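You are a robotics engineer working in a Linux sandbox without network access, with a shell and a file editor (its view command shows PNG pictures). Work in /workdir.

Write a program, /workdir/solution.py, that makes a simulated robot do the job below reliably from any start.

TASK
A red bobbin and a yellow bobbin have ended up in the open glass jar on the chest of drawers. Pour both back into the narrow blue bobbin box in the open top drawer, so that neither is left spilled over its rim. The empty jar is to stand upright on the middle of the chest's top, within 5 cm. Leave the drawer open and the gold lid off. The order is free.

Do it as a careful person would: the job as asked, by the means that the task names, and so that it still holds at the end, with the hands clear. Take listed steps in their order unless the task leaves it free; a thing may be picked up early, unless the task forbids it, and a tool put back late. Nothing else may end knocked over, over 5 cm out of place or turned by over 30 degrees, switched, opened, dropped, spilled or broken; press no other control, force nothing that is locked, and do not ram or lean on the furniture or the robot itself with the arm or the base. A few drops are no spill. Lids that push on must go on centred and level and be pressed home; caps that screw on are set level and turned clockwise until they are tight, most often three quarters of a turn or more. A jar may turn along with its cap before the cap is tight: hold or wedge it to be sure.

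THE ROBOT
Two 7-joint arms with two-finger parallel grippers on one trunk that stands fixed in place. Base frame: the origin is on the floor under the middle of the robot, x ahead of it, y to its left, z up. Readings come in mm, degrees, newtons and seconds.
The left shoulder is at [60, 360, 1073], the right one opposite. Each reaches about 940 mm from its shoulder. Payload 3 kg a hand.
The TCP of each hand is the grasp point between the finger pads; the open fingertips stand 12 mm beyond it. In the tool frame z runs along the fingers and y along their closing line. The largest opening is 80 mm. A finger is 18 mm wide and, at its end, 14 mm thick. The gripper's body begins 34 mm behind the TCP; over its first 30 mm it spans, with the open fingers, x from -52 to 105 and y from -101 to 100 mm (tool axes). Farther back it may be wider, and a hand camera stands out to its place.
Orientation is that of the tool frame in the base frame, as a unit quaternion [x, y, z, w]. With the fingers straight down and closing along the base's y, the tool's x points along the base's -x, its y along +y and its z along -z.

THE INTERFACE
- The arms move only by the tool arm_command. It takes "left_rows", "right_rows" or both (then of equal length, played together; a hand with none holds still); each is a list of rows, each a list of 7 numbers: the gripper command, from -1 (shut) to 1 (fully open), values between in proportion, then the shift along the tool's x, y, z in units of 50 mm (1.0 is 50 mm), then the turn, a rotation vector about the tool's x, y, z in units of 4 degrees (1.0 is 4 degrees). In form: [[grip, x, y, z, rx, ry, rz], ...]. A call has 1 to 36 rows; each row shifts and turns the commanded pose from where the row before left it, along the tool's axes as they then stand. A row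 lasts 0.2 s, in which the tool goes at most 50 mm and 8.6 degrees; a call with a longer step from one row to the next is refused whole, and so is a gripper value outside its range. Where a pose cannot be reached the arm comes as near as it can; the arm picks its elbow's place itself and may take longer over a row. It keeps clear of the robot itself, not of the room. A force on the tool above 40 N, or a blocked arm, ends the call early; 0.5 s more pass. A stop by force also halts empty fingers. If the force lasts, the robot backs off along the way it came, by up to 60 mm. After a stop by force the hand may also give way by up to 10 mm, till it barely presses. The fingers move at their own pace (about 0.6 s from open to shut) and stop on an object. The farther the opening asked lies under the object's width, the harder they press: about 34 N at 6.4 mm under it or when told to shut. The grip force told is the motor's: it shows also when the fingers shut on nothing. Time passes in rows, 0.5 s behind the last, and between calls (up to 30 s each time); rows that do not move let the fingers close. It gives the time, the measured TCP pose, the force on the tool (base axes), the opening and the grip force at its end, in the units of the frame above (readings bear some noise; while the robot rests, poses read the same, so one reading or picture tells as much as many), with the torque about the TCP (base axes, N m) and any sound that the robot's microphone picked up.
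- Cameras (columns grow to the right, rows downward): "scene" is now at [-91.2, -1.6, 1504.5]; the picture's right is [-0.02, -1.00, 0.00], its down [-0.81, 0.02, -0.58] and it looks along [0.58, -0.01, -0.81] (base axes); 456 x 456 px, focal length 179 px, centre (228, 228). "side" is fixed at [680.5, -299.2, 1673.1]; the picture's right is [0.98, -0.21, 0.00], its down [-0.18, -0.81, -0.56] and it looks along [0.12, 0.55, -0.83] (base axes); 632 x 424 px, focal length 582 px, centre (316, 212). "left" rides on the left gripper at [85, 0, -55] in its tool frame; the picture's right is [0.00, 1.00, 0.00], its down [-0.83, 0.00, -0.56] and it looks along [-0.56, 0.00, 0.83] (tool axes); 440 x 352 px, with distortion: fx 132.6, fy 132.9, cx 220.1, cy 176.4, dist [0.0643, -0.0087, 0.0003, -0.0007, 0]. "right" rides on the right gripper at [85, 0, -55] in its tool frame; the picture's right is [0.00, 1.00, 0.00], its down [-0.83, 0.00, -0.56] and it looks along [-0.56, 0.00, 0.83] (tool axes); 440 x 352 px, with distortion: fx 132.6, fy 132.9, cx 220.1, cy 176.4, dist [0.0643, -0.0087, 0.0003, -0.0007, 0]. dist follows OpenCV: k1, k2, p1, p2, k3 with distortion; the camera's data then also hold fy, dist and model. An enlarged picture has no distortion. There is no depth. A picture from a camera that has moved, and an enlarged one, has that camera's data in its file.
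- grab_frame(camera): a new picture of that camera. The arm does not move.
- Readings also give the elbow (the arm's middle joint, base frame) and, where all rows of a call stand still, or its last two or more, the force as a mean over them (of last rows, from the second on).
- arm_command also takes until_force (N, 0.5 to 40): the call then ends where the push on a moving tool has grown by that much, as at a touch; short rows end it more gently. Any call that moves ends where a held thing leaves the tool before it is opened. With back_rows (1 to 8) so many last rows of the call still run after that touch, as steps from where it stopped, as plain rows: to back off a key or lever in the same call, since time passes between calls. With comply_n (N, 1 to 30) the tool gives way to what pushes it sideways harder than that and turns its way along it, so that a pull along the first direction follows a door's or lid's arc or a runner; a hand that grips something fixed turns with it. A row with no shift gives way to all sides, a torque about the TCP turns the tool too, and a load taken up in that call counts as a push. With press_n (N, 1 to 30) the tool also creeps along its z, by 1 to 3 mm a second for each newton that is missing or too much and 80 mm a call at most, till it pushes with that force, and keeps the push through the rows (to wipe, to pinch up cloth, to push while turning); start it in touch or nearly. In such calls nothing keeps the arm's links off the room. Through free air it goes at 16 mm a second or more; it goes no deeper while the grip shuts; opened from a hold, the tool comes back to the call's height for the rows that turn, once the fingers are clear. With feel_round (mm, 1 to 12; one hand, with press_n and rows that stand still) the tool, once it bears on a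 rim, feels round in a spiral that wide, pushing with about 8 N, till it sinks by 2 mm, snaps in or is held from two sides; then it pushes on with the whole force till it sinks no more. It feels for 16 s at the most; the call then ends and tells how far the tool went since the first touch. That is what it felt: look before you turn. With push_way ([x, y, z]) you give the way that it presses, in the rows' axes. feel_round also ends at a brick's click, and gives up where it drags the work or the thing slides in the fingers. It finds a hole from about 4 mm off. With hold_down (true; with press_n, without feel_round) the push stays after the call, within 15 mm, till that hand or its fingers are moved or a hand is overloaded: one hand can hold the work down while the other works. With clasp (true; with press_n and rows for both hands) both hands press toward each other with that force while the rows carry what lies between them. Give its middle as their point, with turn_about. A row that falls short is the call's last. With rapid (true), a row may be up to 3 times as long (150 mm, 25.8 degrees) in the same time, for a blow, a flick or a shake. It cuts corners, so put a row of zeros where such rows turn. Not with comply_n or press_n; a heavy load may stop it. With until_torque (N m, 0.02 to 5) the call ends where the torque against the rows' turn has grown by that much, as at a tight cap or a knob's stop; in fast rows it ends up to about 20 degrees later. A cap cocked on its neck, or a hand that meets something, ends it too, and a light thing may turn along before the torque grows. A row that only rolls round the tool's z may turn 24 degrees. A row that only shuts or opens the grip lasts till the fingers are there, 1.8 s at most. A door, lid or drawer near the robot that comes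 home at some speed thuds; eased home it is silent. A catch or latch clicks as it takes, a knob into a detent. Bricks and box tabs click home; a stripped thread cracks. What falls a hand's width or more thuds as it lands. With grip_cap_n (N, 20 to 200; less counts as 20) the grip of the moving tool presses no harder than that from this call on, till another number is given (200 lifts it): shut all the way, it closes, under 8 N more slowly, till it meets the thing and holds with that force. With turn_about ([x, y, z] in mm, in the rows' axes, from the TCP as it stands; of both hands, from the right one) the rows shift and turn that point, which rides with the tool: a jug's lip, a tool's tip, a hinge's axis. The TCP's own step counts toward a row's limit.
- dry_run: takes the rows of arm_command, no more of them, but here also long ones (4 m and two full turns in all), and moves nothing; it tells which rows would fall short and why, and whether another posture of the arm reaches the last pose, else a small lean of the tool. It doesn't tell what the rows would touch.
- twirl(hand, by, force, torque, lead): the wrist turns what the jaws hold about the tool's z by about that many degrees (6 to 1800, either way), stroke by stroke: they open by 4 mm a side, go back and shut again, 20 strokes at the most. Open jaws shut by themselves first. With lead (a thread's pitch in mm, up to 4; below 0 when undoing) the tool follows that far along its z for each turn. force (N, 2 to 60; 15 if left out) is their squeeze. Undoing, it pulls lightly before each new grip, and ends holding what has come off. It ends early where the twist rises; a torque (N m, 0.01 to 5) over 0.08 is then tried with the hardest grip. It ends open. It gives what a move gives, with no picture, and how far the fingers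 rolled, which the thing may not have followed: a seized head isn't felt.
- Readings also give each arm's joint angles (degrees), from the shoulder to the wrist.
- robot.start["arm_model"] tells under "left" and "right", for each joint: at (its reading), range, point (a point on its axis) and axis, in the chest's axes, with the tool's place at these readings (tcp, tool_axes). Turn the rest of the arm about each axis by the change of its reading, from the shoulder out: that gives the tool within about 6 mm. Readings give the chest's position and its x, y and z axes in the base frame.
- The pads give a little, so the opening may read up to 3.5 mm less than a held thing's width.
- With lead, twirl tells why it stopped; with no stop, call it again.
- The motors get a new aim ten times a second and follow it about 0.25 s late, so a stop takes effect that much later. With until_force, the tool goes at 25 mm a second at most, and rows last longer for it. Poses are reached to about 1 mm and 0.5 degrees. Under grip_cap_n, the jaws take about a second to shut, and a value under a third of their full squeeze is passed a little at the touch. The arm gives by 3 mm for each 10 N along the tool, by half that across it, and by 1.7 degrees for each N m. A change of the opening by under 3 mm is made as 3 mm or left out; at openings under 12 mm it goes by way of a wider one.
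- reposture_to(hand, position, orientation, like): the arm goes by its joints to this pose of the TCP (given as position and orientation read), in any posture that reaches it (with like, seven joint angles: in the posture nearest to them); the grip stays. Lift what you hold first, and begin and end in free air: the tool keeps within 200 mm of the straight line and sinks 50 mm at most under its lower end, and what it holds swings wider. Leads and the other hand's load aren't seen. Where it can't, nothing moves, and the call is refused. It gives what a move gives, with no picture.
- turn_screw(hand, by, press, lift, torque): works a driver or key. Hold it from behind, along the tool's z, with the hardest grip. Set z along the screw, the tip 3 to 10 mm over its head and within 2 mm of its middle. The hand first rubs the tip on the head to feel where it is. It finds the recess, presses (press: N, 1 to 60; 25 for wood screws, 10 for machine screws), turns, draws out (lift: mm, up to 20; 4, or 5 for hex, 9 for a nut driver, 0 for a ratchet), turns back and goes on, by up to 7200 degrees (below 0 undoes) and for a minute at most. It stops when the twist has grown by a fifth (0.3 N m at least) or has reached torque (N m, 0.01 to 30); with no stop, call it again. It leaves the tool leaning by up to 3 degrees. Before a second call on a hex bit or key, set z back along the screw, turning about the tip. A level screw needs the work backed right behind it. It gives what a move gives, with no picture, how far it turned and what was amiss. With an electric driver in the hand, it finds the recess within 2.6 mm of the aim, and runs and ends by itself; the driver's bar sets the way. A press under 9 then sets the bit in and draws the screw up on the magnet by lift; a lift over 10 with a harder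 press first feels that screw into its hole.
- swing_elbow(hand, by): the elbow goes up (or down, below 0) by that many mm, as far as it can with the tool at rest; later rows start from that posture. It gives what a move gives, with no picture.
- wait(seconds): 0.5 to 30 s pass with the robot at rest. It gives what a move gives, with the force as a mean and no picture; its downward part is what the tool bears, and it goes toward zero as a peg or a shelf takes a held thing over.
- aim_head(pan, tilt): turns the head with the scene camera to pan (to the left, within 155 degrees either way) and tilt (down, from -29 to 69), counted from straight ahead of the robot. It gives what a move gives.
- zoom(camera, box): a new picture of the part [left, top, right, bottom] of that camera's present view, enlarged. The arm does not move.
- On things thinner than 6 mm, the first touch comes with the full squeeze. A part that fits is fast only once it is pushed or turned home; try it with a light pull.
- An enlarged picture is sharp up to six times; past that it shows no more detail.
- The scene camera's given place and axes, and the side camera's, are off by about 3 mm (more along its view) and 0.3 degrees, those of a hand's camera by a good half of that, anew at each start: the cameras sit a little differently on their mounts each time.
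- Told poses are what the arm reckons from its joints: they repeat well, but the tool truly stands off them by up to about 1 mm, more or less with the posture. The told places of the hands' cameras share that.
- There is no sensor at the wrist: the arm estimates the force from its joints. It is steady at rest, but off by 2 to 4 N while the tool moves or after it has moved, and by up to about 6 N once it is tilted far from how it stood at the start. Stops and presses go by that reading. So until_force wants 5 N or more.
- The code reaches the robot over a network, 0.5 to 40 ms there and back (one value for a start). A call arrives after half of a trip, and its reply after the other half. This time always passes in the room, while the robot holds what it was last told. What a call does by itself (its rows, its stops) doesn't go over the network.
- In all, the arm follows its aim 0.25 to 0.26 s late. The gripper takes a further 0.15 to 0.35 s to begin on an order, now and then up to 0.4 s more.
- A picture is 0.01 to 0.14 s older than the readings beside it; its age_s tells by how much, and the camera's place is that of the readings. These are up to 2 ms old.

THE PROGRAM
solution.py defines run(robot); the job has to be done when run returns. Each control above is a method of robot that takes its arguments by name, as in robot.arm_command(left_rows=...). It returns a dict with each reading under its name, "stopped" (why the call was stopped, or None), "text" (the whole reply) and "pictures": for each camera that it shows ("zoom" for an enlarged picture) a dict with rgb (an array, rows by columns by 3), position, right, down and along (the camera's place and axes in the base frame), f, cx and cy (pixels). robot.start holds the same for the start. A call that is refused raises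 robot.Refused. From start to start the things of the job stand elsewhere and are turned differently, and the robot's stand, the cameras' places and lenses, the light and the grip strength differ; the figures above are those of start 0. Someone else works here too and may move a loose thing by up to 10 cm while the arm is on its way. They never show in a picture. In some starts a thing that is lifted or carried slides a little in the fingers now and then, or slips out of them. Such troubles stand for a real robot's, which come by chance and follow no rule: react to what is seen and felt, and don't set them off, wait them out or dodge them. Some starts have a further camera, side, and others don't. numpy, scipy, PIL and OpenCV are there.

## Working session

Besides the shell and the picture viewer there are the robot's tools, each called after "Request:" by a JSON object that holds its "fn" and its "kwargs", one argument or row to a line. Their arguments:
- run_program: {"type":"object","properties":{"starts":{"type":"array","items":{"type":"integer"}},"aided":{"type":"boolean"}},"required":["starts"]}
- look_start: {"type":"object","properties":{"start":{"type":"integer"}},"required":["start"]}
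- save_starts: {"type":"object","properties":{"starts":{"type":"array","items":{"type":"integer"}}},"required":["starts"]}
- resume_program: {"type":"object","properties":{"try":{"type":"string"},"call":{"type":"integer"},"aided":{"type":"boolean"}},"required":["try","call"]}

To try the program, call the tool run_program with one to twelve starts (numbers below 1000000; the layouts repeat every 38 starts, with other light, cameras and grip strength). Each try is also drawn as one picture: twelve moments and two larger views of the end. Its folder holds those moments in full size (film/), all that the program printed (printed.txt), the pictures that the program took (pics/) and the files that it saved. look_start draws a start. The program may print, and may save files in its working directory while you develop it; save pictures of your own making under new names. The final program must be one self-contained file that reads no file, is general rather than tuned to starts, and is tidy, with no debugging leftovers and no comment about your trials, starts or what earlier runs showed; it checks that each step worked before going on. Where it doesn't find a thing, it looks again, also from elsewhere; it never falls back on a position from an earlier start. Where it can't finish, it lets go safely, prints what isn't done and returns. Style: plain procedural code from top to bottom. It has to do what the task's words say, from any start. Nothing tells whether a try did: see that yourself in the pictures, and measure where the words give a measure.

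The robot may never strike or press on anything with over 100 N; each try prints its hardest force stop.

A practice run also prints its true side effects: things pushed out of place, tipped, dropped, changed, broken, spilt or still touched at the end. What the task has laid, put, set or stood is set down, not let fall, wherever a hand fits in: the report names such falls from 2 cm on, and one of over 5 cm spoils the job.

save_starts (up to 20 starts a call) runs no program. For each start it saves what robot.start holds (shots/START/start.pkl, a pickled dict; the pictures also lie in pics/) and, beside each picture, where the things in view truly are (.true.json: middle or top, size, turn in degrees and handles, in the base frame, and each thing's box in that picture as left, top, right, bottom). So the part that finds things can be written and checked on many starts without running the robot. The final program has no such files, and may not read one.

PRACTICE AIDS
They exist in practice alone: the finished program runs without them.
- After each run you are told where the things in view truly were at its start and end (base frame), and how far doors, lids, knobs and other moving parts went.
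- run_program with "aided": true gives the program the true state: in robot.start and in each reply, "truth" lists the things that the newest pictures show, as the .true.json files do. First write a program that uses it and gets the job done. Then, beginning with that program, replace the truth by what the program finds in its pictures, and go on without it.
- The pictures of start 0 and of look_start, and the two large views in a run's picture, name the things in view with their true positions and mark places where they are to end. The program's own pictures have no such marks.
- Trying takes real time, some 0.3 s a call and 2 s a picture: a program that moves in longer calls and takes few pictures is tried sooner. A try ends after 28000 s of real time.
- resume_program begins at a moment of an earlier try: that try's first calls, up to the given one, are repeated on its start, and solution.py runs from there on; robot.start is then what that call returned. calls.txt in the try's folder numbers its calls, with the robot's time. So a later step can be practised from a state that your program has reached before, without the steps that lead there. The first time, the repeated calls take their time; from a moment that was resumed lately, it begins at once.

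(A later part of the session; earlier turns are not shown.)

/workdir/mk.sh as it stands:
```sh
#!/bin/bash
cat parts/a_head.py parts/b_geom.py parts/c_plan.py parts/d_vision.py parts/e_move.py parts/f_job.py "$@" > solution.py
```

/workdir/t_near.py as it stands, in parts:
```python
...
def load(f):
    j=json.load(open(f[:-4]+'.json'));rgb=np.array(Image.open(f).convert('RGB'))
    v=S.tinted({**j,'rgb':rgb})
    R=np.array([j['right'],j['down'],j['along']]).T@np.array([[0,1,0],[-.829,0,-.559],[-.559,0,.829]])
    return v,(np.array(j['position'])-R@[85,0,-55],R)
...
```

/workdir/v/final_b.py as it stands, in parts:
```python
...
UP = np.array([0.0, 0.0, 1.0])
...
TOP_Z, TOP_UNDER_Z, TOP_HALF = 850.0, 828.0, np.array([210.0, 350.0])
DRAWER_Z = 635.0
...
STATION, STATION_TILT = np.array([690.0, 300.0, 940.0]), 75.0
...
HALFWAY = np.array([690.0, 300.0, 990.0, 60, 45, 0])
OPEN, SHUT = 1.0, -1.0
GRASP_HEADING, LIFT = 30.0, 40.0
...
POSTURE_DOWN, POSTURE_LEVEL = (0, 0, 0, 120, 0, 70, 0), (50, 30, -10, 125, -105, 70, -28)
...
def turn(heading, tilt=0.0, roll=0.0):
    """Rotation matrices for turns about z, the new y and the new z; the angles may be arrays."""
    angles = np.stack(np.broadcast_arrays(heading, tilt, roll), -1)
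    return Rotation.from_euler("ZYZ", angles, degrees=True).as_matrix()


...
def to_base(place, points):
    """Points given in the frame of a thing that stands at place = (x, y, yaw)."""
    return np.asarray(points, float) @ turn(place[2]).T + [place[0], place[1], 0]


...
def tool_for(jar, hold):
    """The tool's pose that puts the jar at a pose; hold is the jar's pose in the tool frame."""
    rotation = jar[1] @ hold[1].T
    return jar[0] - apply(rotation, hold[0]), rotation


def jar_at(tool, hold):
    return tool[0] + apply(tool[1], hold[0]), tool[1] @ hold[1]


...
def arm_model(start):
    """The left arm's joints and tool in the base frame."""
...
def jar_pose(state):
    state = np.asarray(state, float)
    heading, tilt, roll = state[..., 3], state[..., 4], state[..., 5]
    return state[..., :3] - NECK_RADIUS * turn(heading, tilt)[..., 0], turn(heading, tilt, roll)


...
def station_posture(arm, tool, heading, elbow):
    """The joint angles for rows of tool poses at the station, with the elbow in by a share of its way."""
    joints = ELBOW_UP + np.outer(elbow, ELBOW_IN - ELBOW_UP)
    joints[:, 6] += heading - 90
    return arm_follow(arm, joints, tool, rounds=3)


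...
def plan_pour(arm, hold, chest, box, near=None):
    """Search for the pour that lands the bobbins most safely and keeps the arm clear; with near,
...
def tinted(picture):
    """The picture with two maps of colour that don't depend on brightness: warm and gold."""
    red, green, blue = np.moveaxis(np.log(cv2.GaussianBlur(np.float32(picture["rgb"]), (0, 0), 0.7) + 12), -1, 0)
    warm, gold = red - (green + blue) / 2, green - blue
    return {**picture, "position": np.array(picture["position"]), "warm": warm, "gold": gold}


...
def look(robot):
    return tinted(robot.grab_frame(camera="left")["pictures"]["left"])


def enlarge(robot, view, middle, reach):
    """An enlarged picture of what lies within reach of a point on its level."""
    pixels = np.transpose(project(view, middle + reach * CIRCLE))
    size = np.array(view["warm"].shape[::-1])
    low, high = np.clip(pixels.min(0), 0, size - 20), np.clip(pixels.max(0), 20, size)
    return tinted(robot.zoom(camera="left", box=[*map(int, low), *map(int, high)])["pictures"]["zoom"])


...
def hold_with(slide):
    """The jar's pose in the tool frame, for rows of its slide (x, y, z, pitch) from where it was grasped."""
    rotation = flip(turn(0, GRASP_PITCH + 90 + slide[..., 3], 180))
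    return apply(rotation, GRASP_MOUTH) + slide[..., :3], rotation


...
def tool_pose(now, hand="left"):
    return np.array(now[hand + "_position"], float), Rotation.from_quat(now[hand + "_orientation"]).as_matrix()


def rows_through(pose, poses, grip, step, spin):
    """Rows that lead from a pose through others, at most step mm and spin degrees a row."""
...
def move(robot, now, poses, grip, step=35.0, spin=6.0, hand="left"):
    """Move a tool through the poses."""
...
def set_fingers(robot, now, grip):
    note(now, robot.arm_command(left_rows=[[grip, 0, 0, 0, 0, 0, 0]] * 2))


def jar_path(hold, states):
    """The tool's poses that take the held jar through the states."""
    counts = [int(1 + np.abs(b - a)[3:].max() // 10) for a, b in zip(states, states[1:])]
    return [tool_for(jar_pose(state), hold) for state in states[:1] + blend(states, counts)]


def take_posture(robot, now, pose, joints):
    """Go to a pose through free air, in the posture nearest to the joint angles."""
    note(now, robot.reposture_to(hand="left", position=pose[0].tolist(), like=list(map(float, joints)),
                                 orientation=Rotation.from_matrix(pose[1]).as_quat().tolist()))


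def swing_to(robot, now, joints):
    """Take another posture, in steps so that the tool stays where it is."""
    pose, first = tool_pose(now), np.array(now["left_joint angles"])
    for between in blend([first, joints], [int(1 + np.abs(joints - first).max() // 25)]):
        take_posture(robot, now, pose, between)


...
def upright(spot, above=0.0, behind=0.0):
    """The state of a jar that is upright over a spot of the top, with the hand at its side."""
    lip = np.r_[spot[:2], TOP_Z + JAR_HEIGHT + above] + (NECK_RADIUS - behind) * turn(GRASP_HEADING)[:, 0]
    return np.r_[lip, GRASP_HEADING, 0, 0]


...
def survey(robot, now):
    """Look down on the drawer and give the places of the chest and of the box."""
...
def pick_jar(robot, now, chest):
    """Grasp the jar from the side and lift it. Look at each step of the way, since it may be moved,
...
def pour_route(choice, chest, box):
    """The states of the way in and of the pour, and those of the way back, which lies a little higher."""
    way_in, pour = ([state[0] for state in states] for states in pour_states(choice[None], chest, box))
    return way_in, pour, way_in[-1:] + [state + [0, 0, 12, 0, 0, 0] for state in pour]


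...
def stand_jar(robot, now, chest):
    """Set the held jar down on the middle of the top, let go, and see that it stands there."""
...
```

Request:
{"fn": "resume_program", "kwargs": {
  "try": "025_start21",
  "call": 28,
  "aided": true
}}

```text
start 21: the program ran to its end; ended at 74 s after 10 calls; force stops 0; side effects: button jar tipped; button jar was dropped, not set down; picture: runs/026_start21/film.png
truly, at the start (base frame, mm): button jar middle [668.0, 150.0, 896.0], turned -90.0 degrees; bobbin box top [627.0, 335.0, 638.0], turned 52.0 degrees; cloth chest top top [848.0, 270.0, 850.0], turned -90.0 degrees; thread bobbin middle [668.0, 163.0, 860.0], turned -90.0 degrees; bobbin box middle [627.0, 335.0, 643.0], turned 52.0 degrees; thread bobbin middle [668.0, 137.0, 860.0], turned -90.0 degrees; jar lid middle [768.0, 30.0, 857.0], turned -90.0 degrees
truly, at the end (base frame, mm): button jar middle [443.0, 228.0, 670.0], turned -80.0 degrees; bobbin box top [627.0, 335.0, 638.0], turned 52.0 degrees; cloth chest top top [848.0, 270.0, 850.0], turned -90.0 degrees; thread bobbin middle [437.0, 227.0, 645.0], turned 32.0 degrees; bobbin box middle [627.0, 335.0, 643.0], turned 52.0 degrees; thread bobbin middle [480.0, 230.0, 649.0], turned 98.0 degrees; top cloth chest drawer middle [473.0, 270.0, 684.0], slid to 309.8 (shut 0.0, open 313.0)
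truly, parts that move: top cloth chest drawer slides from 0 (shut) to 313 (open) mm: 310 at the start, 309.8 to 310 on the way, 309.8 at the end
[{'name': 'button jar', 'centre': [443.0, 228.0, 670.0], 'size': [72.0, 72.0, 93.0], 'yaw': -80.0, 'tilt': 91, 'foot_top_z': [619.0, 722.0]}] [[-164.0, 164.0], [-99.0, 99.0], [-164.0, 164.0], [6.0, 174.0], [-164.0, 164.0], [-33.0, 179.0], [-209.0, 119.0]]
```

Request:
{"fn": "resume_program", "kwargs": {
  "try": "025_start32",
  "call": 17,
  "aided": true
}}

```text
start 32: the program ran to its end; ended at 52 s after 10 calls; force stops 0; side effects: button jar tipped; button jar was dropped, not set down; picture: runs/027_start32/film.png
truly, at the start (base frame, mm): button jar middle [701.0, 200.0, 896.0], turned -90.0 degrees; bobbin box top [622.0, 382.0, 638.0], turned -3.0 degrees; cloth chest top top [848.0, 320.0, 850.0], turned -90.0 degrees; thread bobbin middle [701.0, 213.0, 860.0], turned -90.0 degrees; bobbin box middle [622.0, 382.0, 643.0], turned -3.0 degrees
truly, at the end (base frame, mm): button jar middle [557.0, 286.0, 670.0], turned 73.0 degrees; bobbin box top [622.0, 382.0, 638.0], turned -3.0 degrees; cloth chest top top [848.0, 320.0, 850.0], turned -90.0 degrees; thread bobbin middle [571.0, 282.0, 646.0], turned 60.0 degrees; bobbin box middle [622.0, 382.0, 643.0], turned -3.0 degrees; thread bobbin middle [550.0, 291.0, 646.0], turned -177.0 degrees; top cloth chest drawer middle [472.0, 320.0, 684.0], slid to 310.1 (shut 0.0, open 313.0)
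truly, parts that move: top cloth chest drawer slides from 0 (shut) to 313 (open) mm: 310 at the start, 310 to 310.1 on the way, 310.1 at the end
[{'name': 'button jar', 'centre': [557.0, 286.0, 670.0], 'size': [72.0, 72.0, 93.0], 'yaw': 73.0, 'tilt': 91, 'foot_top_z': [619.0, 722.0]}] [[-164.0, 164.0], [-99.0, 99.0], [-164.0, 164.0], [6.0, 174.0], [-164.0, 164.0], [-33.0, 179.0], [-209.0, 119.0]]
```

Request:
{"fn": "resume_program", "kwargs": {
  "try": "018_start83",
  "call": 17,
  "aided": true
}}

```text
start 83: the program ran to its end; ended at 53 s after 10 calls; force stops 0; side effects: button jar tipped; button jar was dropped, not set down; picture: runs/028_start83/film.png
truly, at the start (base frame, mm): button jar middle [743.0, 150.0, 896.0], turned -90.0 degrees; bobbin box top [609.0, 290.0, 638.0], turned 161.0 degrees; cloth chest top top [898.0, 270.0, 850.0], turned -90.0 degrees; thread bobbin middle [743.0, 163.0, 860.0], turned -90.0 degrees; bobbin box middle [609.0, 290.0, 643.0], turned 161.0 degrees; thread bobbin middle [743.0, 137.0, 860.0], turned -90.0 degrees
truly, at the end (base frame, mm): button jar middle [701.0, 46.0, 671.0], turned 157.0 degrees; bobbin box top [609.0, 290.0, 638.0], turned 161.0 degrees; cloth chest top top [898.0, 270.0, 850.0], turned -90.0 degrees; thread bobbin middle [457.0, 277.0, 641.0], turned -145.0 degrees; bobbin box middle [609.0, 290.0, 643.0], turned 161.0 degrees; thread bobbin middle [441.0, 249.0, 641.0], turned -153.0 degrees; top cloth chest drawer middle [522.0, 270.0, 684.0], slid to 310.2 (shut 0.0, open 313.0)
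truly, parts that move: top cloth chest drawer slides from 0 (shut) to 313 (open) mm: 310 at the start, 310 to 310.2 on the way, 310.2 at the end
[{'name': 'button jar', 'centre': [701.0, 46.0, 671.0], 'size': [72.0, 72.0, 93.0], 'yaw': 157.0, 'tilt': 90, 'foot_top_z': [625.0, 716.0]}] [[-164.0, 164.0], [-99.0, 99.0], [-164.0, 164.0], [6.0, 174.0], [-164.0, 164.0], [-33.0, 179.0], [-209.0, 119.0]]
```

```bash
cd /workdir && python3 - <<'E'
import pickle,numpy as np,cv2
from PIL import Image
rows=[]
for d in ('026_start21','027_start32','028_start83','025_start0','025_start1','025_start5','025_start10','025_start24'):
    p=pickle.load(open(f'runs/{d}/spill.pkl','rb'))
    rows.append(np.vstack([cv2.resize(v['rgb'],(380,303)) for v,_ in p[4]]))
Image.fromarray(np.vstack([np.hstack(rows[:4]),np.hstack(rows[4:])])).save('v/spills.png')
E
```

```text
(no output)
```

View /workdir/v/spills.png

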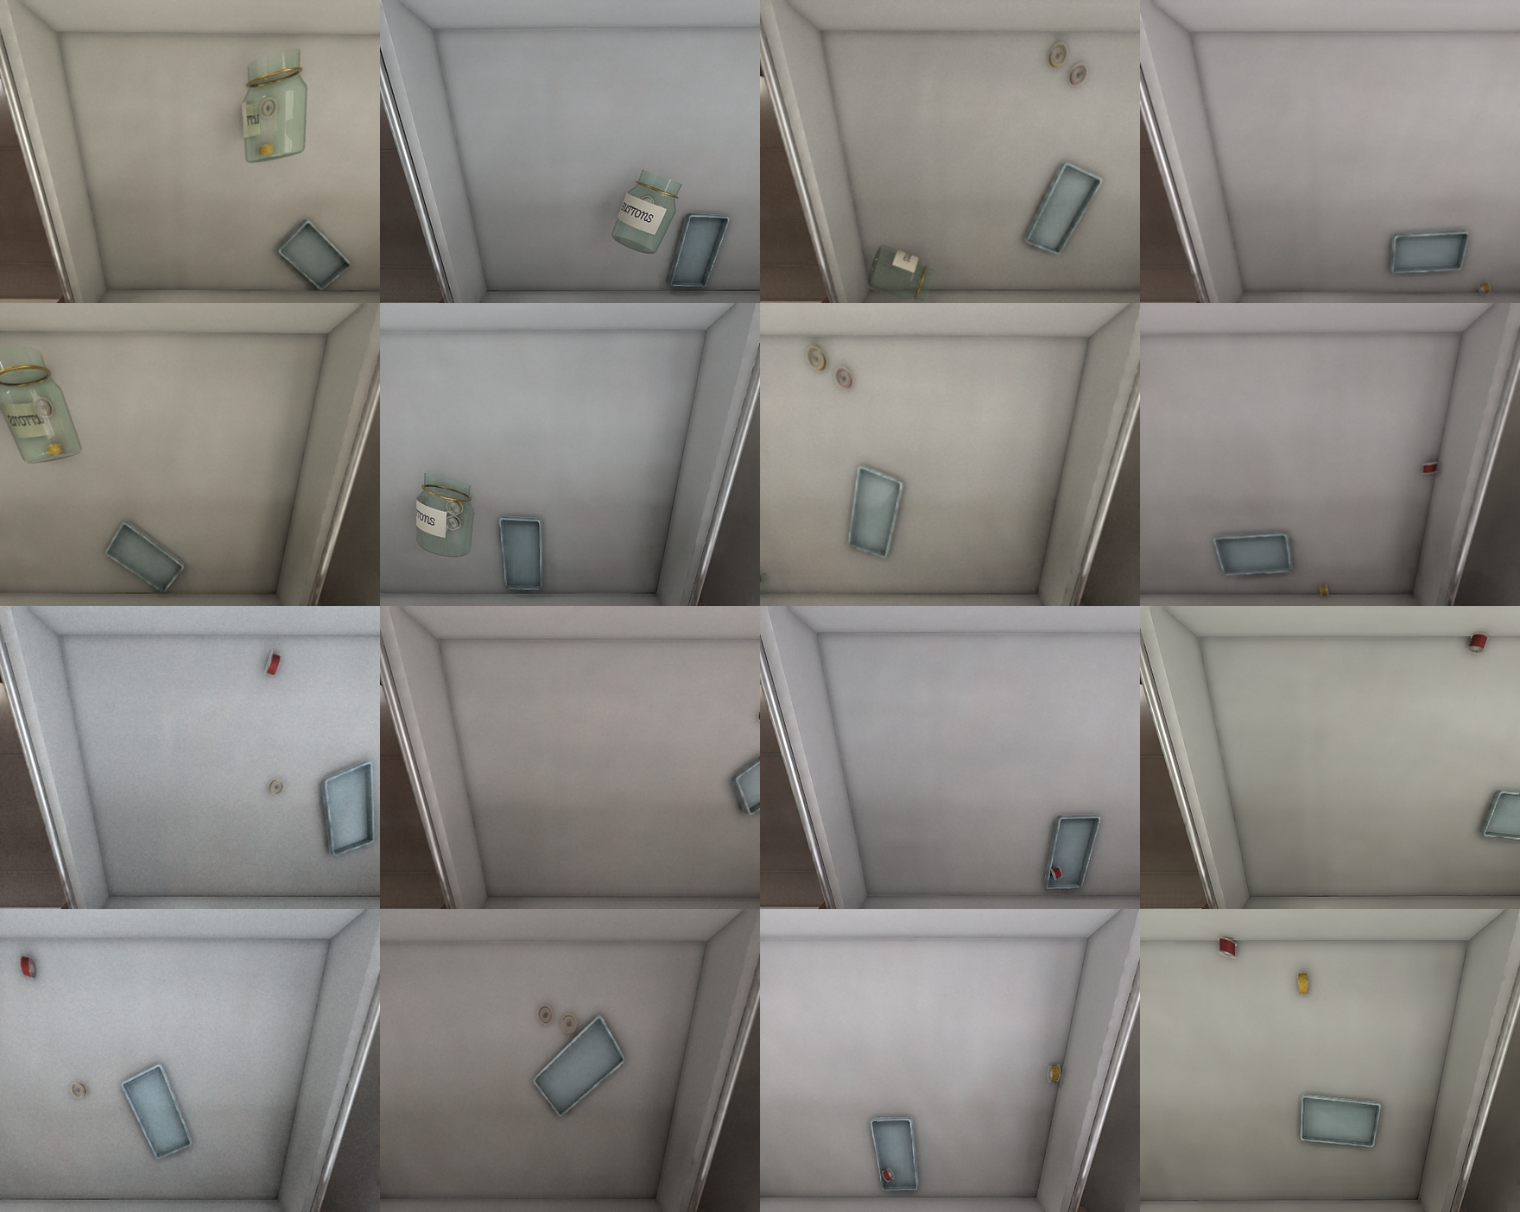

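```bash
cd /workdir && cat > parts/x8.py <<'E'


_run = run
def run(robot):
    now, arm = dict(robot.start), arm_model(robot.start)
    now.update(robot.wait(seconds=1))
    chest, box = survey(robot, now)
    t = [t for t in robot.grab_frame(camera="left")["truth"] if t["name"] == "button jar"][0]
    h = (t["yaw"] + 90) % 360
    lip = np.array(t["centre"]) + 46.5 * turn(h)[:, 0] - 28 * UP
    hold = hold_with(np.zeros(4))
    g = np.r_[lip + 3 * UP, h, 90, 0]
    near = g + [0, 0, 70, 0, 0, 0]
    high = np.r_[lip[:2], 940, h, 75, 0]
    st = np.r_[STATION, h, 75, 0]
    move(robot, now, [tool_for(jar_pose(st), hold)], OPEN)
    joints = np.array(now["left_joint angles"])
    swing_to(robot, now, station_posture(arm, tool_for(jar_pose(st[None]), hold), h, 0.6)[0])
    move(robot, now, jar_path(hold, [st, high, near]), OPEN, step=25)
    look(robot)
    move(robot, now, jar_path(hold, [near, g]), OPEN, step=6)
    set_fingers(robot, now, SHUT)
    look(robot)
    move(robot, now, jar_path(hold, [g, near, high, st]), SHUT, step=20)
    swing_to(robot, now, joints)
    move(robot, now, jar_path(hold, [st, HALFWAY]), SHUT)
    stand_jar(robot, now, chest)
    robot.start.update(now)
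    _run(robot)
E
./mk.sh parts/x8.py
```

```text
(no output)
```

Request:
{"fn": "resume_program", "kwargs": {
  "try": "025_start32",
  "call": 17,
  "aided": true
}}

```text
start 32: the program ran to its end; ended at 196 s after 77 calls; force stops 0; side effects: none; picture: runs/029_start32/film.png
truly, at the start (base frame, mm): button jar middle [701.0, 200.0, 896.0], turned -90.0 degrees; bobbin box top [622.0, 382.0, 638.0], turned -3.0 degrees; cloth chest top top [848.0, 320.0, 850.0], turned -90.0 degrees; thread bobbin middle [701.0, 213.0, 860.0], turned -90.0 degrees; bobbin box middle [622.0, 382.0, 643.0], turned -3.0 degrees
truly, at the end (base frame, mm): button jar middle [854.0, 325.0, 896.0], turned -105.0 degrees; bobbin box top [622.0, 382.0, 638.0], turned -3.0 degrees; cloth chest top top [848.0, 320.0, 850.0], turned -90.0 degrees; thread bobbin middle [612.0, 402.0, 650.0], turned 179.0 degrees; bobbin box middle [622.0, 382.0, 643.0], turned -3.0 degrees; thread bobbin middle [583.0, 400.0, 645.0], turned -54.0 degrees; jar lid middle [801.0, 80.0, 857.0], turned -90.0 degrees; top cloth chest drawer middle [472.0, 320.0, 684.0], slid to 310.1 (shut 0.0, open 313.0)
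truly, parts that move: top cloth chest drawer slides from 0 (shut) to 313 (open) mm: 310.1 at the start, 310.1 to 310.1 on the way, 310.1 at the end; middle cloth chest drawer slides from 0 (shut) to 313 (open) mm: 0 at the start, 0 to 0 on the way, 0 at the end
```

```bash
cd /workdir && cat > parts/x9.py <<'E'


def run(robot):
    import pickle
    now, arm = dict(robot.start), arm_model(robot.start)
    chest, box = survey(robot, now)
    choice = plan_pour(arm, hold_with(np.zeros(4)), chest, box)
    hold = pick_jar(robot, now, chest)
    rng = np.random.default_rng(int(now["time"] * 10) + int(box[0]))
    way_in, pour, way_back = pour_route(choice, chest, box)
    lifted = upright(jar_at(tool_pose(now), hold)[0], LIFT)
    rows = rows_through(tool_pose(now), jar_path(hold, [lifted, HALFWAY] + way_in[:2]), SHUT, 35, 6)
    k = int(rng.integers(6, min(len(rows), 34) - 1))
    rows = rows[:k] + [[OPEN] + r[1:] for r in rows[k:k + 3]]
    now.update(robot.arm_command(left_rows=rows))
    now.update(robot.wait(seconds=4))
    at = now["left_position"]
    p, r = tool_pose(now)
    move(robot, now, [(p + 90 * UP, r)], OPEN)
    chest, box = survey(robot, now)
    out = []
    for part in to_base(chest, [(x, y, z) for x, z in ((-315, DRAWER_Z), (-60, TOP_Z)) for y in (-140, 140)]):
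        take_posture(robot, now, (np.array([min(part[0] + 30, 700), part[1], 1020 if part[2] < 700 else 1150]), turn(0, 180)), POSTURE_DOWN)
        g = robot.grab_frame(camera="left")
        out.append((enlarge(robot, tinted(g["pictures"]["left"]), part, 190), g["truth"]))
    pickle.dump((chest, box, k, at, out, arm), open("spill.pkl", "wb"))
E
./mk.sh parts/x9.py
```

```text
(no output)
```

Request:
{"fn": "run_program", "kwargs": {
  "starts": [2,4,6,8,9,11,12,13,15,16,17,18],
  "aided": true
}}

```text
start 2: the program ran to its end; ended at 64 s after 34 calls; force stops 0; side effects: button jar tipped; button jar was dropped, not set down; picture: runs/030_start2/film.png
truly, at the start (base frame, mm): button jar middle [700.0, 112.0, 896.0], turned -90.0 degrees; bobbin box top [503.0, 370.0, 638.0], turned 23.0 degrees; cloth chest top top [798.0, 270.0, 850.0], turned -90.0 degrees; thread bobbin middle [700.0, 125.0, 860.0], turned -90.0 degrees; bobbin box middle [503.0, 370.0, 643.0], turned 23.0 degrees; thread bobbin middle [700.0, 99.0, 860.0], turned -90.0 degrees; jar lid middle [800.0, -8.0, 857.0], turned -90.0 degrees
truly, at the end (base frame, mm): button jar middle [707.0, 296.0, 885.0], turned 30.0 degrees; bobbin box top [503.0, 370.0, 638.0], turned 23.0 degrees; cloth chest top top [798.0, 270.0, 850.0], turned -90.0 degrees; thread bobbin middle [712.0, 260.0, 868.0], turned 31.0 degrees; bobbin box middle [503.0, 370.0, 643.0], turned 23.0 degrees; thread bobbin middle [730.0, 269.0, 864.0], turned 31.0 degrees
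truly, parts that move: top cloth chest drawer slides from 0 (shut) to 313 (open) mm: 310 at the start, 310 to 310 on the way, 310 at the end; window handle turns from 0 (shut) to 90 (open) degrees: 0 at the start, 0 to 0 on the way, 0 at the end

start 4: the program ran to its end; ended at 64 s after 34 calls; force stops 0; side effects: button jar tipped; button jar was dropped, not set down; picture: runs/030_start4/film.png
truly, at the start (base frame, mm): button jar middle [750.0, 118.0, 896.0], turned -90.0 degrees; bobbin box top [557.0, 351.0, 638.0], turned -84.0 degrees; cloth chest top top [848.0, 270.0, 850.0], turned -90.0 degrees; thread bobbin middle [750.0, 131.0, 860.0], turned -90.0 degrees; bobbin box middle [557.0, 351.0, 643.0], turned -84.0 degrees; thread bobbin middle [750.0, 105.0, 860.0], turned -90.0 degrees
truly, at the end (base frame, mm): button jar middle [414.0, 324.0, 671.0], turned -13.0 degrees; bobbin box top [557.0, 351.0, 638.0], turned -84.0 degrees; cloth chest top top [848.0, 270.0, 850.0], turned -90.0 degrees; thread bobbin middle [412.0, 322.0, 646.0], turned -158.0 degrees; bobbin box middle [557.0, 351.0, 643.0], turned -84.0 degrees; thread bobbin middle [408.0, 293.0, 647.0], turned 14.0 degrees
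truly, parts that move: top cloth chest drawer slides from 0 (shut) to 313 (open) mm: 310 at the start, 310 to 310.1 on the way, 310.1 at the end

start 6: the program ran to its end; ended at 63 s after 34 calls; force stops 0; side effects: button jar tipped; button jar was dropped, not set down; picture: runs/030_start6/film.png
truly, at the start (base frame, mm): button jar middle [780.0, 150.0, 896.0], turned -90.0 degrees; bobbin box top [561.0, 287.0, 638.0], turned 7.0 degrees; cloth chest top top [848.0, 270.0, 850.0], turned -90.0 degrees; thread bobbin middle [780.0, 163.0, 860.0], turned -90.0 degrees; bobbin box middle [561.0, 287.0, 643.0], turned 7.0 degrees; thread bobbin middle [780.0, 137.0, 860.0], turned -90.0 degrees; jar lid middle [880.0, 30.0, 857.0], turned -90.0 degrees
truly, at the end (base frame, mm): button jar middle [691.0, 286.0, 885.0], turned 52.0 degrees; bobbin box top [561.0, 287.0, 638.0], turned 7.0 degrees; cloth chest top top [848.0, 270.0, 850.0], turned -90.0 degrees; thread bobbin middle [692.0, 291.0, 863.0], turned 58.0 degrees; bobbin box middle [561.0, 287.0, 643.0], turned 7.0 degrees; thread bobbin middle [665.0, 314.0, 869.0], turned 53.0 degrees
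truly, parts that move: top cloth chest drawer slides from 0 (shut) to 313 (open) mm: 310 at the start, 310 to 310 on the way, 310 at the end

start 8: the program ran to its end; ended at 63 s after 34 calls; force stops 0; side effects: button jar tipped; picture: runs/030_start8/film.png
truly, at the start (base frame, mm): button jar middle [618.0, 150.0, 896.0], turned -90.0 degrees; bobbin box top [502.0, 377.0, 638.0], turned 117.0 degrees; cloth chest top top [798.0, 270.0, 850.0], turned -90.0 degrees; thread bobbin middle [618.0, 163.0, 860.0], turned -90.0 degrees; bobbin box middle [502.0, 377.0, 643.0], turned 117.0 degrees; thread bobbin middle [618.0, 137.0, 860.0], turned -90.0 degrees; jar lid middle [718.0, 30.0, 857.0], turned -90.0 degrees
truly, at the end (base frame, mm): button jar middle [692.0, 286.0, 885.0], turned 7.0 degrees; bobbin box top [502.0, 377.0, 638.0], turned 117.0 degrees; cloth chest top top [798.0, 270.0, 850.0], turned -90.0 degrees; thread bobbin middle [692.0, 284.0, 863.0], turned 47.0 degrees; bobbin box middle [502.0, 377.0, 643.0], turned 117.0 degrees; thread bobbin middle [694.0, 260.0, 860.0], turned -115.0 degrees
truly, parts that move: top cloth chest drawer slides from 0 (shut) to 313 (open) mm: 310 at the start, 310 to 310 on the way, 310 at the end; window handle turns from 0 (shut) to 90 (open) degrees: 0 at the start, 0 to 0 on the way, 0 at the end

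start 9: the program ran to its end; ended at 64 s after 34 calls; force stops 0; side effects: button jar tipped; bobbin box was pushed out of place; button jar was dropped, not set down; picture: runs/030_start9/film.png
truly, at the start (base frame, mm): button jar middle [717.0, 150.0, 896.0], turned -90.0 degrees; bobbin box top [535.0, 333.0, 638.0], turned 62.0 degrees; cloth chest top top [848.0, 270.0, 850.0], turned -90.0 degrees; thread bobbin middle [717.0, 163.0, 860.0], turned -90.0 degrees; bobbin box middle [535.0, 333.0, 643.0], turned 62.0 degrees; thread bobbin middle [717.0, 137.0, 860.0], turned -90.0 degrees; jar lid middle [817.0, 30.0, 857.0], turned -90.0 degrees; second window sash middle [543.0, 852.0, 1465.0], turned to 0.0 degrees (shut 0.0, open 80.0)
truly, at the end (base frame, mm): button jar middle [635.0, 221.0, 670.0], turned -146.0 degrees; bobbin box top [485.0, 506.0, 638.0], turned 18.0 degrees; cloth chest top top [848.0, 270.0, 850.0], turned -90.0 degrees; thread bobbin middle [660.0, 205.0, 652.0], turned -149.0 degrees; bobbin box middle [485.0, 506.0, 643.0], turned 18.0 degrees; thread bobbin middle [643.0, 195.0, 650.0], turned -149.0 degrees
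truly, parts that move: second window sash turns from 0 (shut) to 80 (open) degrees: 0 at the start, 0 to 0 on the way, 0 at the end; top cloth chest drawer slides from 0 (shut) to 313 (open) mm: 310 at the start, 310 to 310.1 on the way, 310.1 at the end

start 11: the program ran to its end; ended at 62 s after 34 calls; force stops 0; side effects: button jar tipped; picture: runs/030_start11/film.png
truly, at the start (base frame, mm): button jar middle [700.0, 112.0, 896.0], turned -90.0 degrees; bobbin box top [467.0, 373.0, 638.0], turned -64.0 degrees; cloth chest top top [798.0, 270.0, 850.0], turned -90.0 degrees; thread bobbin middle [700.0, 125.0, 860.0], turned -90.0 degrees; bobbin box middle [467.0, 373.0, 643.0], turned -64.0 degrees; thread bobbin middle [700.0, 99.0, 860.0], turned -90.0 degrees; jar lid middle [800.0, -8.0, 857.0], turned -90.0 degrees
truly, at the end (base frame, mm): button jar middle [595.0, 252.0, 885.0], turned -134.0 degrees; bobbin box top [467.0, 373.0, 638.0], turned -64.0 degrees; cloth chest top top [798.0, 270.0, 850.0], turned -90.0 degrees; thread bobbin middle [604.0, 245.0, 860.0], turned -178.0 degrees; bobbin box middle [467.0, 373.0, 643.0], turned -64.0 degrees; thread bobbin middle [588.0, 257.0, 860.0], turned 128.0 degrees
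truly, parts that move: top cloth chest drawer slides from 0 (shut) to 313 (open) mm: 310 at the start, 310 to 310 on the way, 310 at the end; window handle turns from 0 (shut) to 90 (open) degrees: 0 at the start, 0 to 0 on the way, 0 at the end

start 12: the program ran to its end; ended at 65 s after 34 calls; force stops 0; side effects: button jar tipped; button jar was dropped, not set down; picture: runs/030_start12/film.png
truly, at the start (base frame, mm): button jar middle [619.0, 200.0, 896.0], turned -90.0 degrees; bobbin box top [463.0, 430.0, 638.0], turned 64.0 degrees; cloth chest top top [798.0, 320.0, 850.0], turned -90.0 degrees; thread bobbin middle [619.0, 213.0, 860.0], turned -90.0 degrees; bobbin box middle [463.0, 430.0, 643.0], turned 64.0 degrees; jar lid middle [719.0, 80.0, 857.0], turned -90.0 degrees
truly, at the end (base frame, mm): button jar middle [676.0, 283.0, 885.0], turned -7.0 degrees; bobbin box top [463.0, 430.0, 638.0], turned 64.0 degrees; cloth chest top top [798.0, 320.0, 850.0], turned -90.0 degrees; thread bobbin middle [664.0, 286.0, 863.0], turned 40.0 degrees; bobbin box middle [463.0, 430.0, 643.0], turned 64.0 degrees; thread bobbin middle [681.0, 279.0, 864.0], turned -65.0 degrees
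truly, parts that move: top cloth chest drawer slides from 0 (shut) to 313 (open) mm: 310 at the start, 310 to 310 on the way, 310 at the end; window handle turns from 0 (shut) to 90 (open) degrees: 0 at the start, 0 to 0 on the way, 0 at the end

start 13: the program ran to its end; ended at 63 s after 34 calls; force stops 0; side effects: button jar tipped; button jar was dropped, not set down; picture: runs/030_start13/film.png
truly, at the start (base frame, mm): button jar middle [750.0, 69.0, 896.0], turned -90.0 degrees; bobbin box top [500.0, 309.0, 638.0], turned -120.0 degrees; cloth chest top top [848.0, 270.0, 850.0], turned -90.0 degrees; thread bobbin middle [750.0, 82.0, 860.0], turned -90.0 degrees; bobbin box middle [500.0, 309.0, 643.0], turned -120.0 degrees; thread bobbin middle [750.0, 56.0, 860.0], turned -90.0 degrees; jar lid middle [850.0, -51.0, 857.0], turned -90.0 degrees
truly, at the end (base frame, mm): button jar middle [614.0, 396.0, 670.0], turned -19.0 degrees; bobbin box top [476.0, 322.0, 638.0], turned -106.0 degrees; cloth chest top top [848.0, 270.0, 850.0], turned -90.0 degrees; thread bobbin middle [667.0, 285.0, 646.0], turned 47.0 degrees; bobbin box middle [476.0, 322.0, 643.0], turned -106.0 degrees; thread bobbin middle [611.0, 390.0, 648.0], turned 164.0 degrees
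truly, parts that move: top cloth chest drawer slides from 0 (shut) to 313 (open) mm: 310 at the start, 310 to 310 on the way, 310 at the end

start 15: the program ran to its end; ended at 61 s after 34 calls; force stops 0; side effects: button jar tipped; button jar was dropped, not set down; picture: runs/030_start15/film.png
truly, at the start (base frame, mm): button jar middle [700.0, 64.0, 896.0], turned -90.0 degrees; bobbin box top [496.0, 360.0, 638.0], turned -89.0 degrees; cloth chest top top [798.0, 270.0, 850.0], turned -90.0 degrees; thread bobbin middle [700.0, 77.0, 860.0], turned -90.0 degrees; bobbin box middle [496.0, 360.0, 643.0], turned -89.0 degrees; thread bobbin middle [700.0, 51.0, 860.0], turned -90.0 degrees; jar lid middle [800.0, -56.0, 857.0], turned -90.0 degrees
truly, at the end (base frame, mm): button jar middle [679.0, 287.0, 885.0], turned -21.0 degrees; bobbin box top [496.0, 360.0, 638.0], turned -89.0 degrees; cloth chest top top [798.0, 270.0, 850.0], turned -90.0 degrees; thread bobbin middle [661.0, 260.0, 864.0], turned -19.0 degrees; bobbin box middle [496.0, 360.0, 643.0], turned -89.0 degrees; thread bobbin middle [681.0, 256.0, 868.0], turned -15.0 degrees
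truly, parts that move: top cloth chest drawer slides from 0 (shut) to 313 (open) mm: 310 at the start, 310 to 310 on the way, 310 at the end; window handle turns from 0 (shut) to 90 (open) degrees: 0 at the start, 0 to 0 on the way, 0 at the end

start 16: the program ran to its end; ended at 64 s after 34 calls; force stops 0; side effects: button jar tipped; button jar was dropped, not set down; picture: runs/030_start16/film.png
truly, at the start (base frame, mm): button jar middle [718.0, 150.0, 896.0], turned -90.0 degrees; bobbin box top [541.0, 285.0, 638.0], turned 42.0 degrees; cloth chest top top [848.0, 270.0, 850.0], turned -90.0 degrees; thread bobbin middle [718.0, 163.0, 860.0], turned -90.0 degrees; bobbin box middle [541.0, 285.0, 643.0], turned 42.0 degrees; thread bobbin middle [718.0, 137.0, 860.0], turned -90.0 degrees
truly, at the end (base frame, mm): button jar middle [535.0, 14.0, 671.0], turned -81.0 degrees; bobbin box top [540.0, 288.0, 638.0], turned 39.0 degrees; cloth chest top top [848.0, 270.0, 850.0], turned -90.0 degrees; thread bobbin middle [551.0, 16.0, 649.0], turned -172.0 degrees; bobbin box middle [540.0, 288.0, 643.0], turned 39.0 degrees; thread bobbin middle [527.0, 14.0, 647.0], turned -9.0 degrees
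truly, parts that move: top cloth chest drawer slides from 0 (shut) to 313 (open) mm: 310 at the start, 310 to 310 on the way, 310 at the end

start 17: the program ran to its end; ended at 66 s after 34 calls; force stops 0; side effects: button jar tipped; button jar was dropped, not set down; picture: runs/030_start17/film.png
truly, at the start (base frame, mm): button jar middle [684.0, 200.0, 896.0], turned -90.0 degrees; bobbin box top [518.0, 411.0, 638.0], turned 93.0 degrees; cloth chest top top [848.0, 320.0, 850.0], turned -90.0 degrees; thread bobbin middle [684.0, 213.0, 860.0], turned -90.0 degrees; bobbin box middle [518.0, 411.0, 643.0], turned 93.0 degrees; thread bobbin middle [684.0, 187.0, 860.0], turned -90.0 degrees; jar lid middle [784.0, 80.0, 857.0], turned -90.0 degrees
truly, at the end (base frame, mm): button jar middle [511.0, 171.0, 670.0], turned 152.0 degrees; bobbin box top [518.0, 411.0, 638.0], turned 93.0 degrees; cloth chest top top [848.0, 320.0, 850.0], turned -90.0 degrees; thread bobbin middle [416.0, 36.0, 646.0], turned 153.0 degrees; bobbin box middle [518.0, 411.0, 643.0], turned 93.0 degrees; thread bobbin middle [504.0, 182.0, 648.0], turned -43.0 degrees
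truly, parts that move: top cloth chest drawer slides from 0 (shut) to 313 (open) mm: 310 at the start, 310 to 310 on the way, 310 at the end

start 18: the program ran to its end; ended at 60 s after 34 calls; force stops 0; side effects: button jar tipped; button jar was dropped, not set down; picture: runs/030_start18/film.png
truly, at the start (base frame, mm): button jar middle [750.0, 94.0, 896.0], turned -90.0 degrees; bobbin box top [566.0, 350.0, 638.0], turned 82.0 degrees; cloth chest top top [848.0, 270.0, 850.0], turned -90.0 degrees; bobbin box middle [566.0, 350.0, 643.0], turned 82.0 degrees; thread bobbin middle [750.0, 81.0, 860.0], turned -90.0 degrees; jar lid middle [850.0, -26.0, 857.0], turned -90.0 degrees
truly, at the end (base frame, mm): button jar middle [695.0, 274.0, 885.0], turned -13.0 degrees; bobbin box top [566.0, 350.0, 638.0], turned 82.0 degrees; cloth chest top top [848.0, 270.0, 850.0], turned -90.0 degrees; thread bobbin middle [674.0, 247.0, 868.0], turned -15.0 degrees; bobbin box middle [566.0, 350.0, 643.0], turned 82.0 degrees; thread bobbin middle [692.0, 239.0, 864.0], turned -17.0 degrees
truly, parts that move: top cloth chest drawer slides from 0 (shut) to 313 (open) mm: 310 at the start, 310 to 310 on the way, 310 at the end
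```

```bash
cd /workdir && python3 - <<'E'
import pickle,numpy as np,cv2
from PIL import Image
ims=[]
for s,k in ((2,3),(6,2),(11,2),(18,3),(4,3-2),(9,0),(13,1),(16,0)):
    p=pickle.load(open(f'runs/030_start{s}/spill.pkl','rb'))
    ims.append(cv2.resize(p[4][k][0]['rgb'],(330,263)))
Image.fromarray(np.vstack([np.hstack(ims[:4]),np.hstack(ims[4:])])).save('v/falls.png')
E
```

```text
(no output)
```

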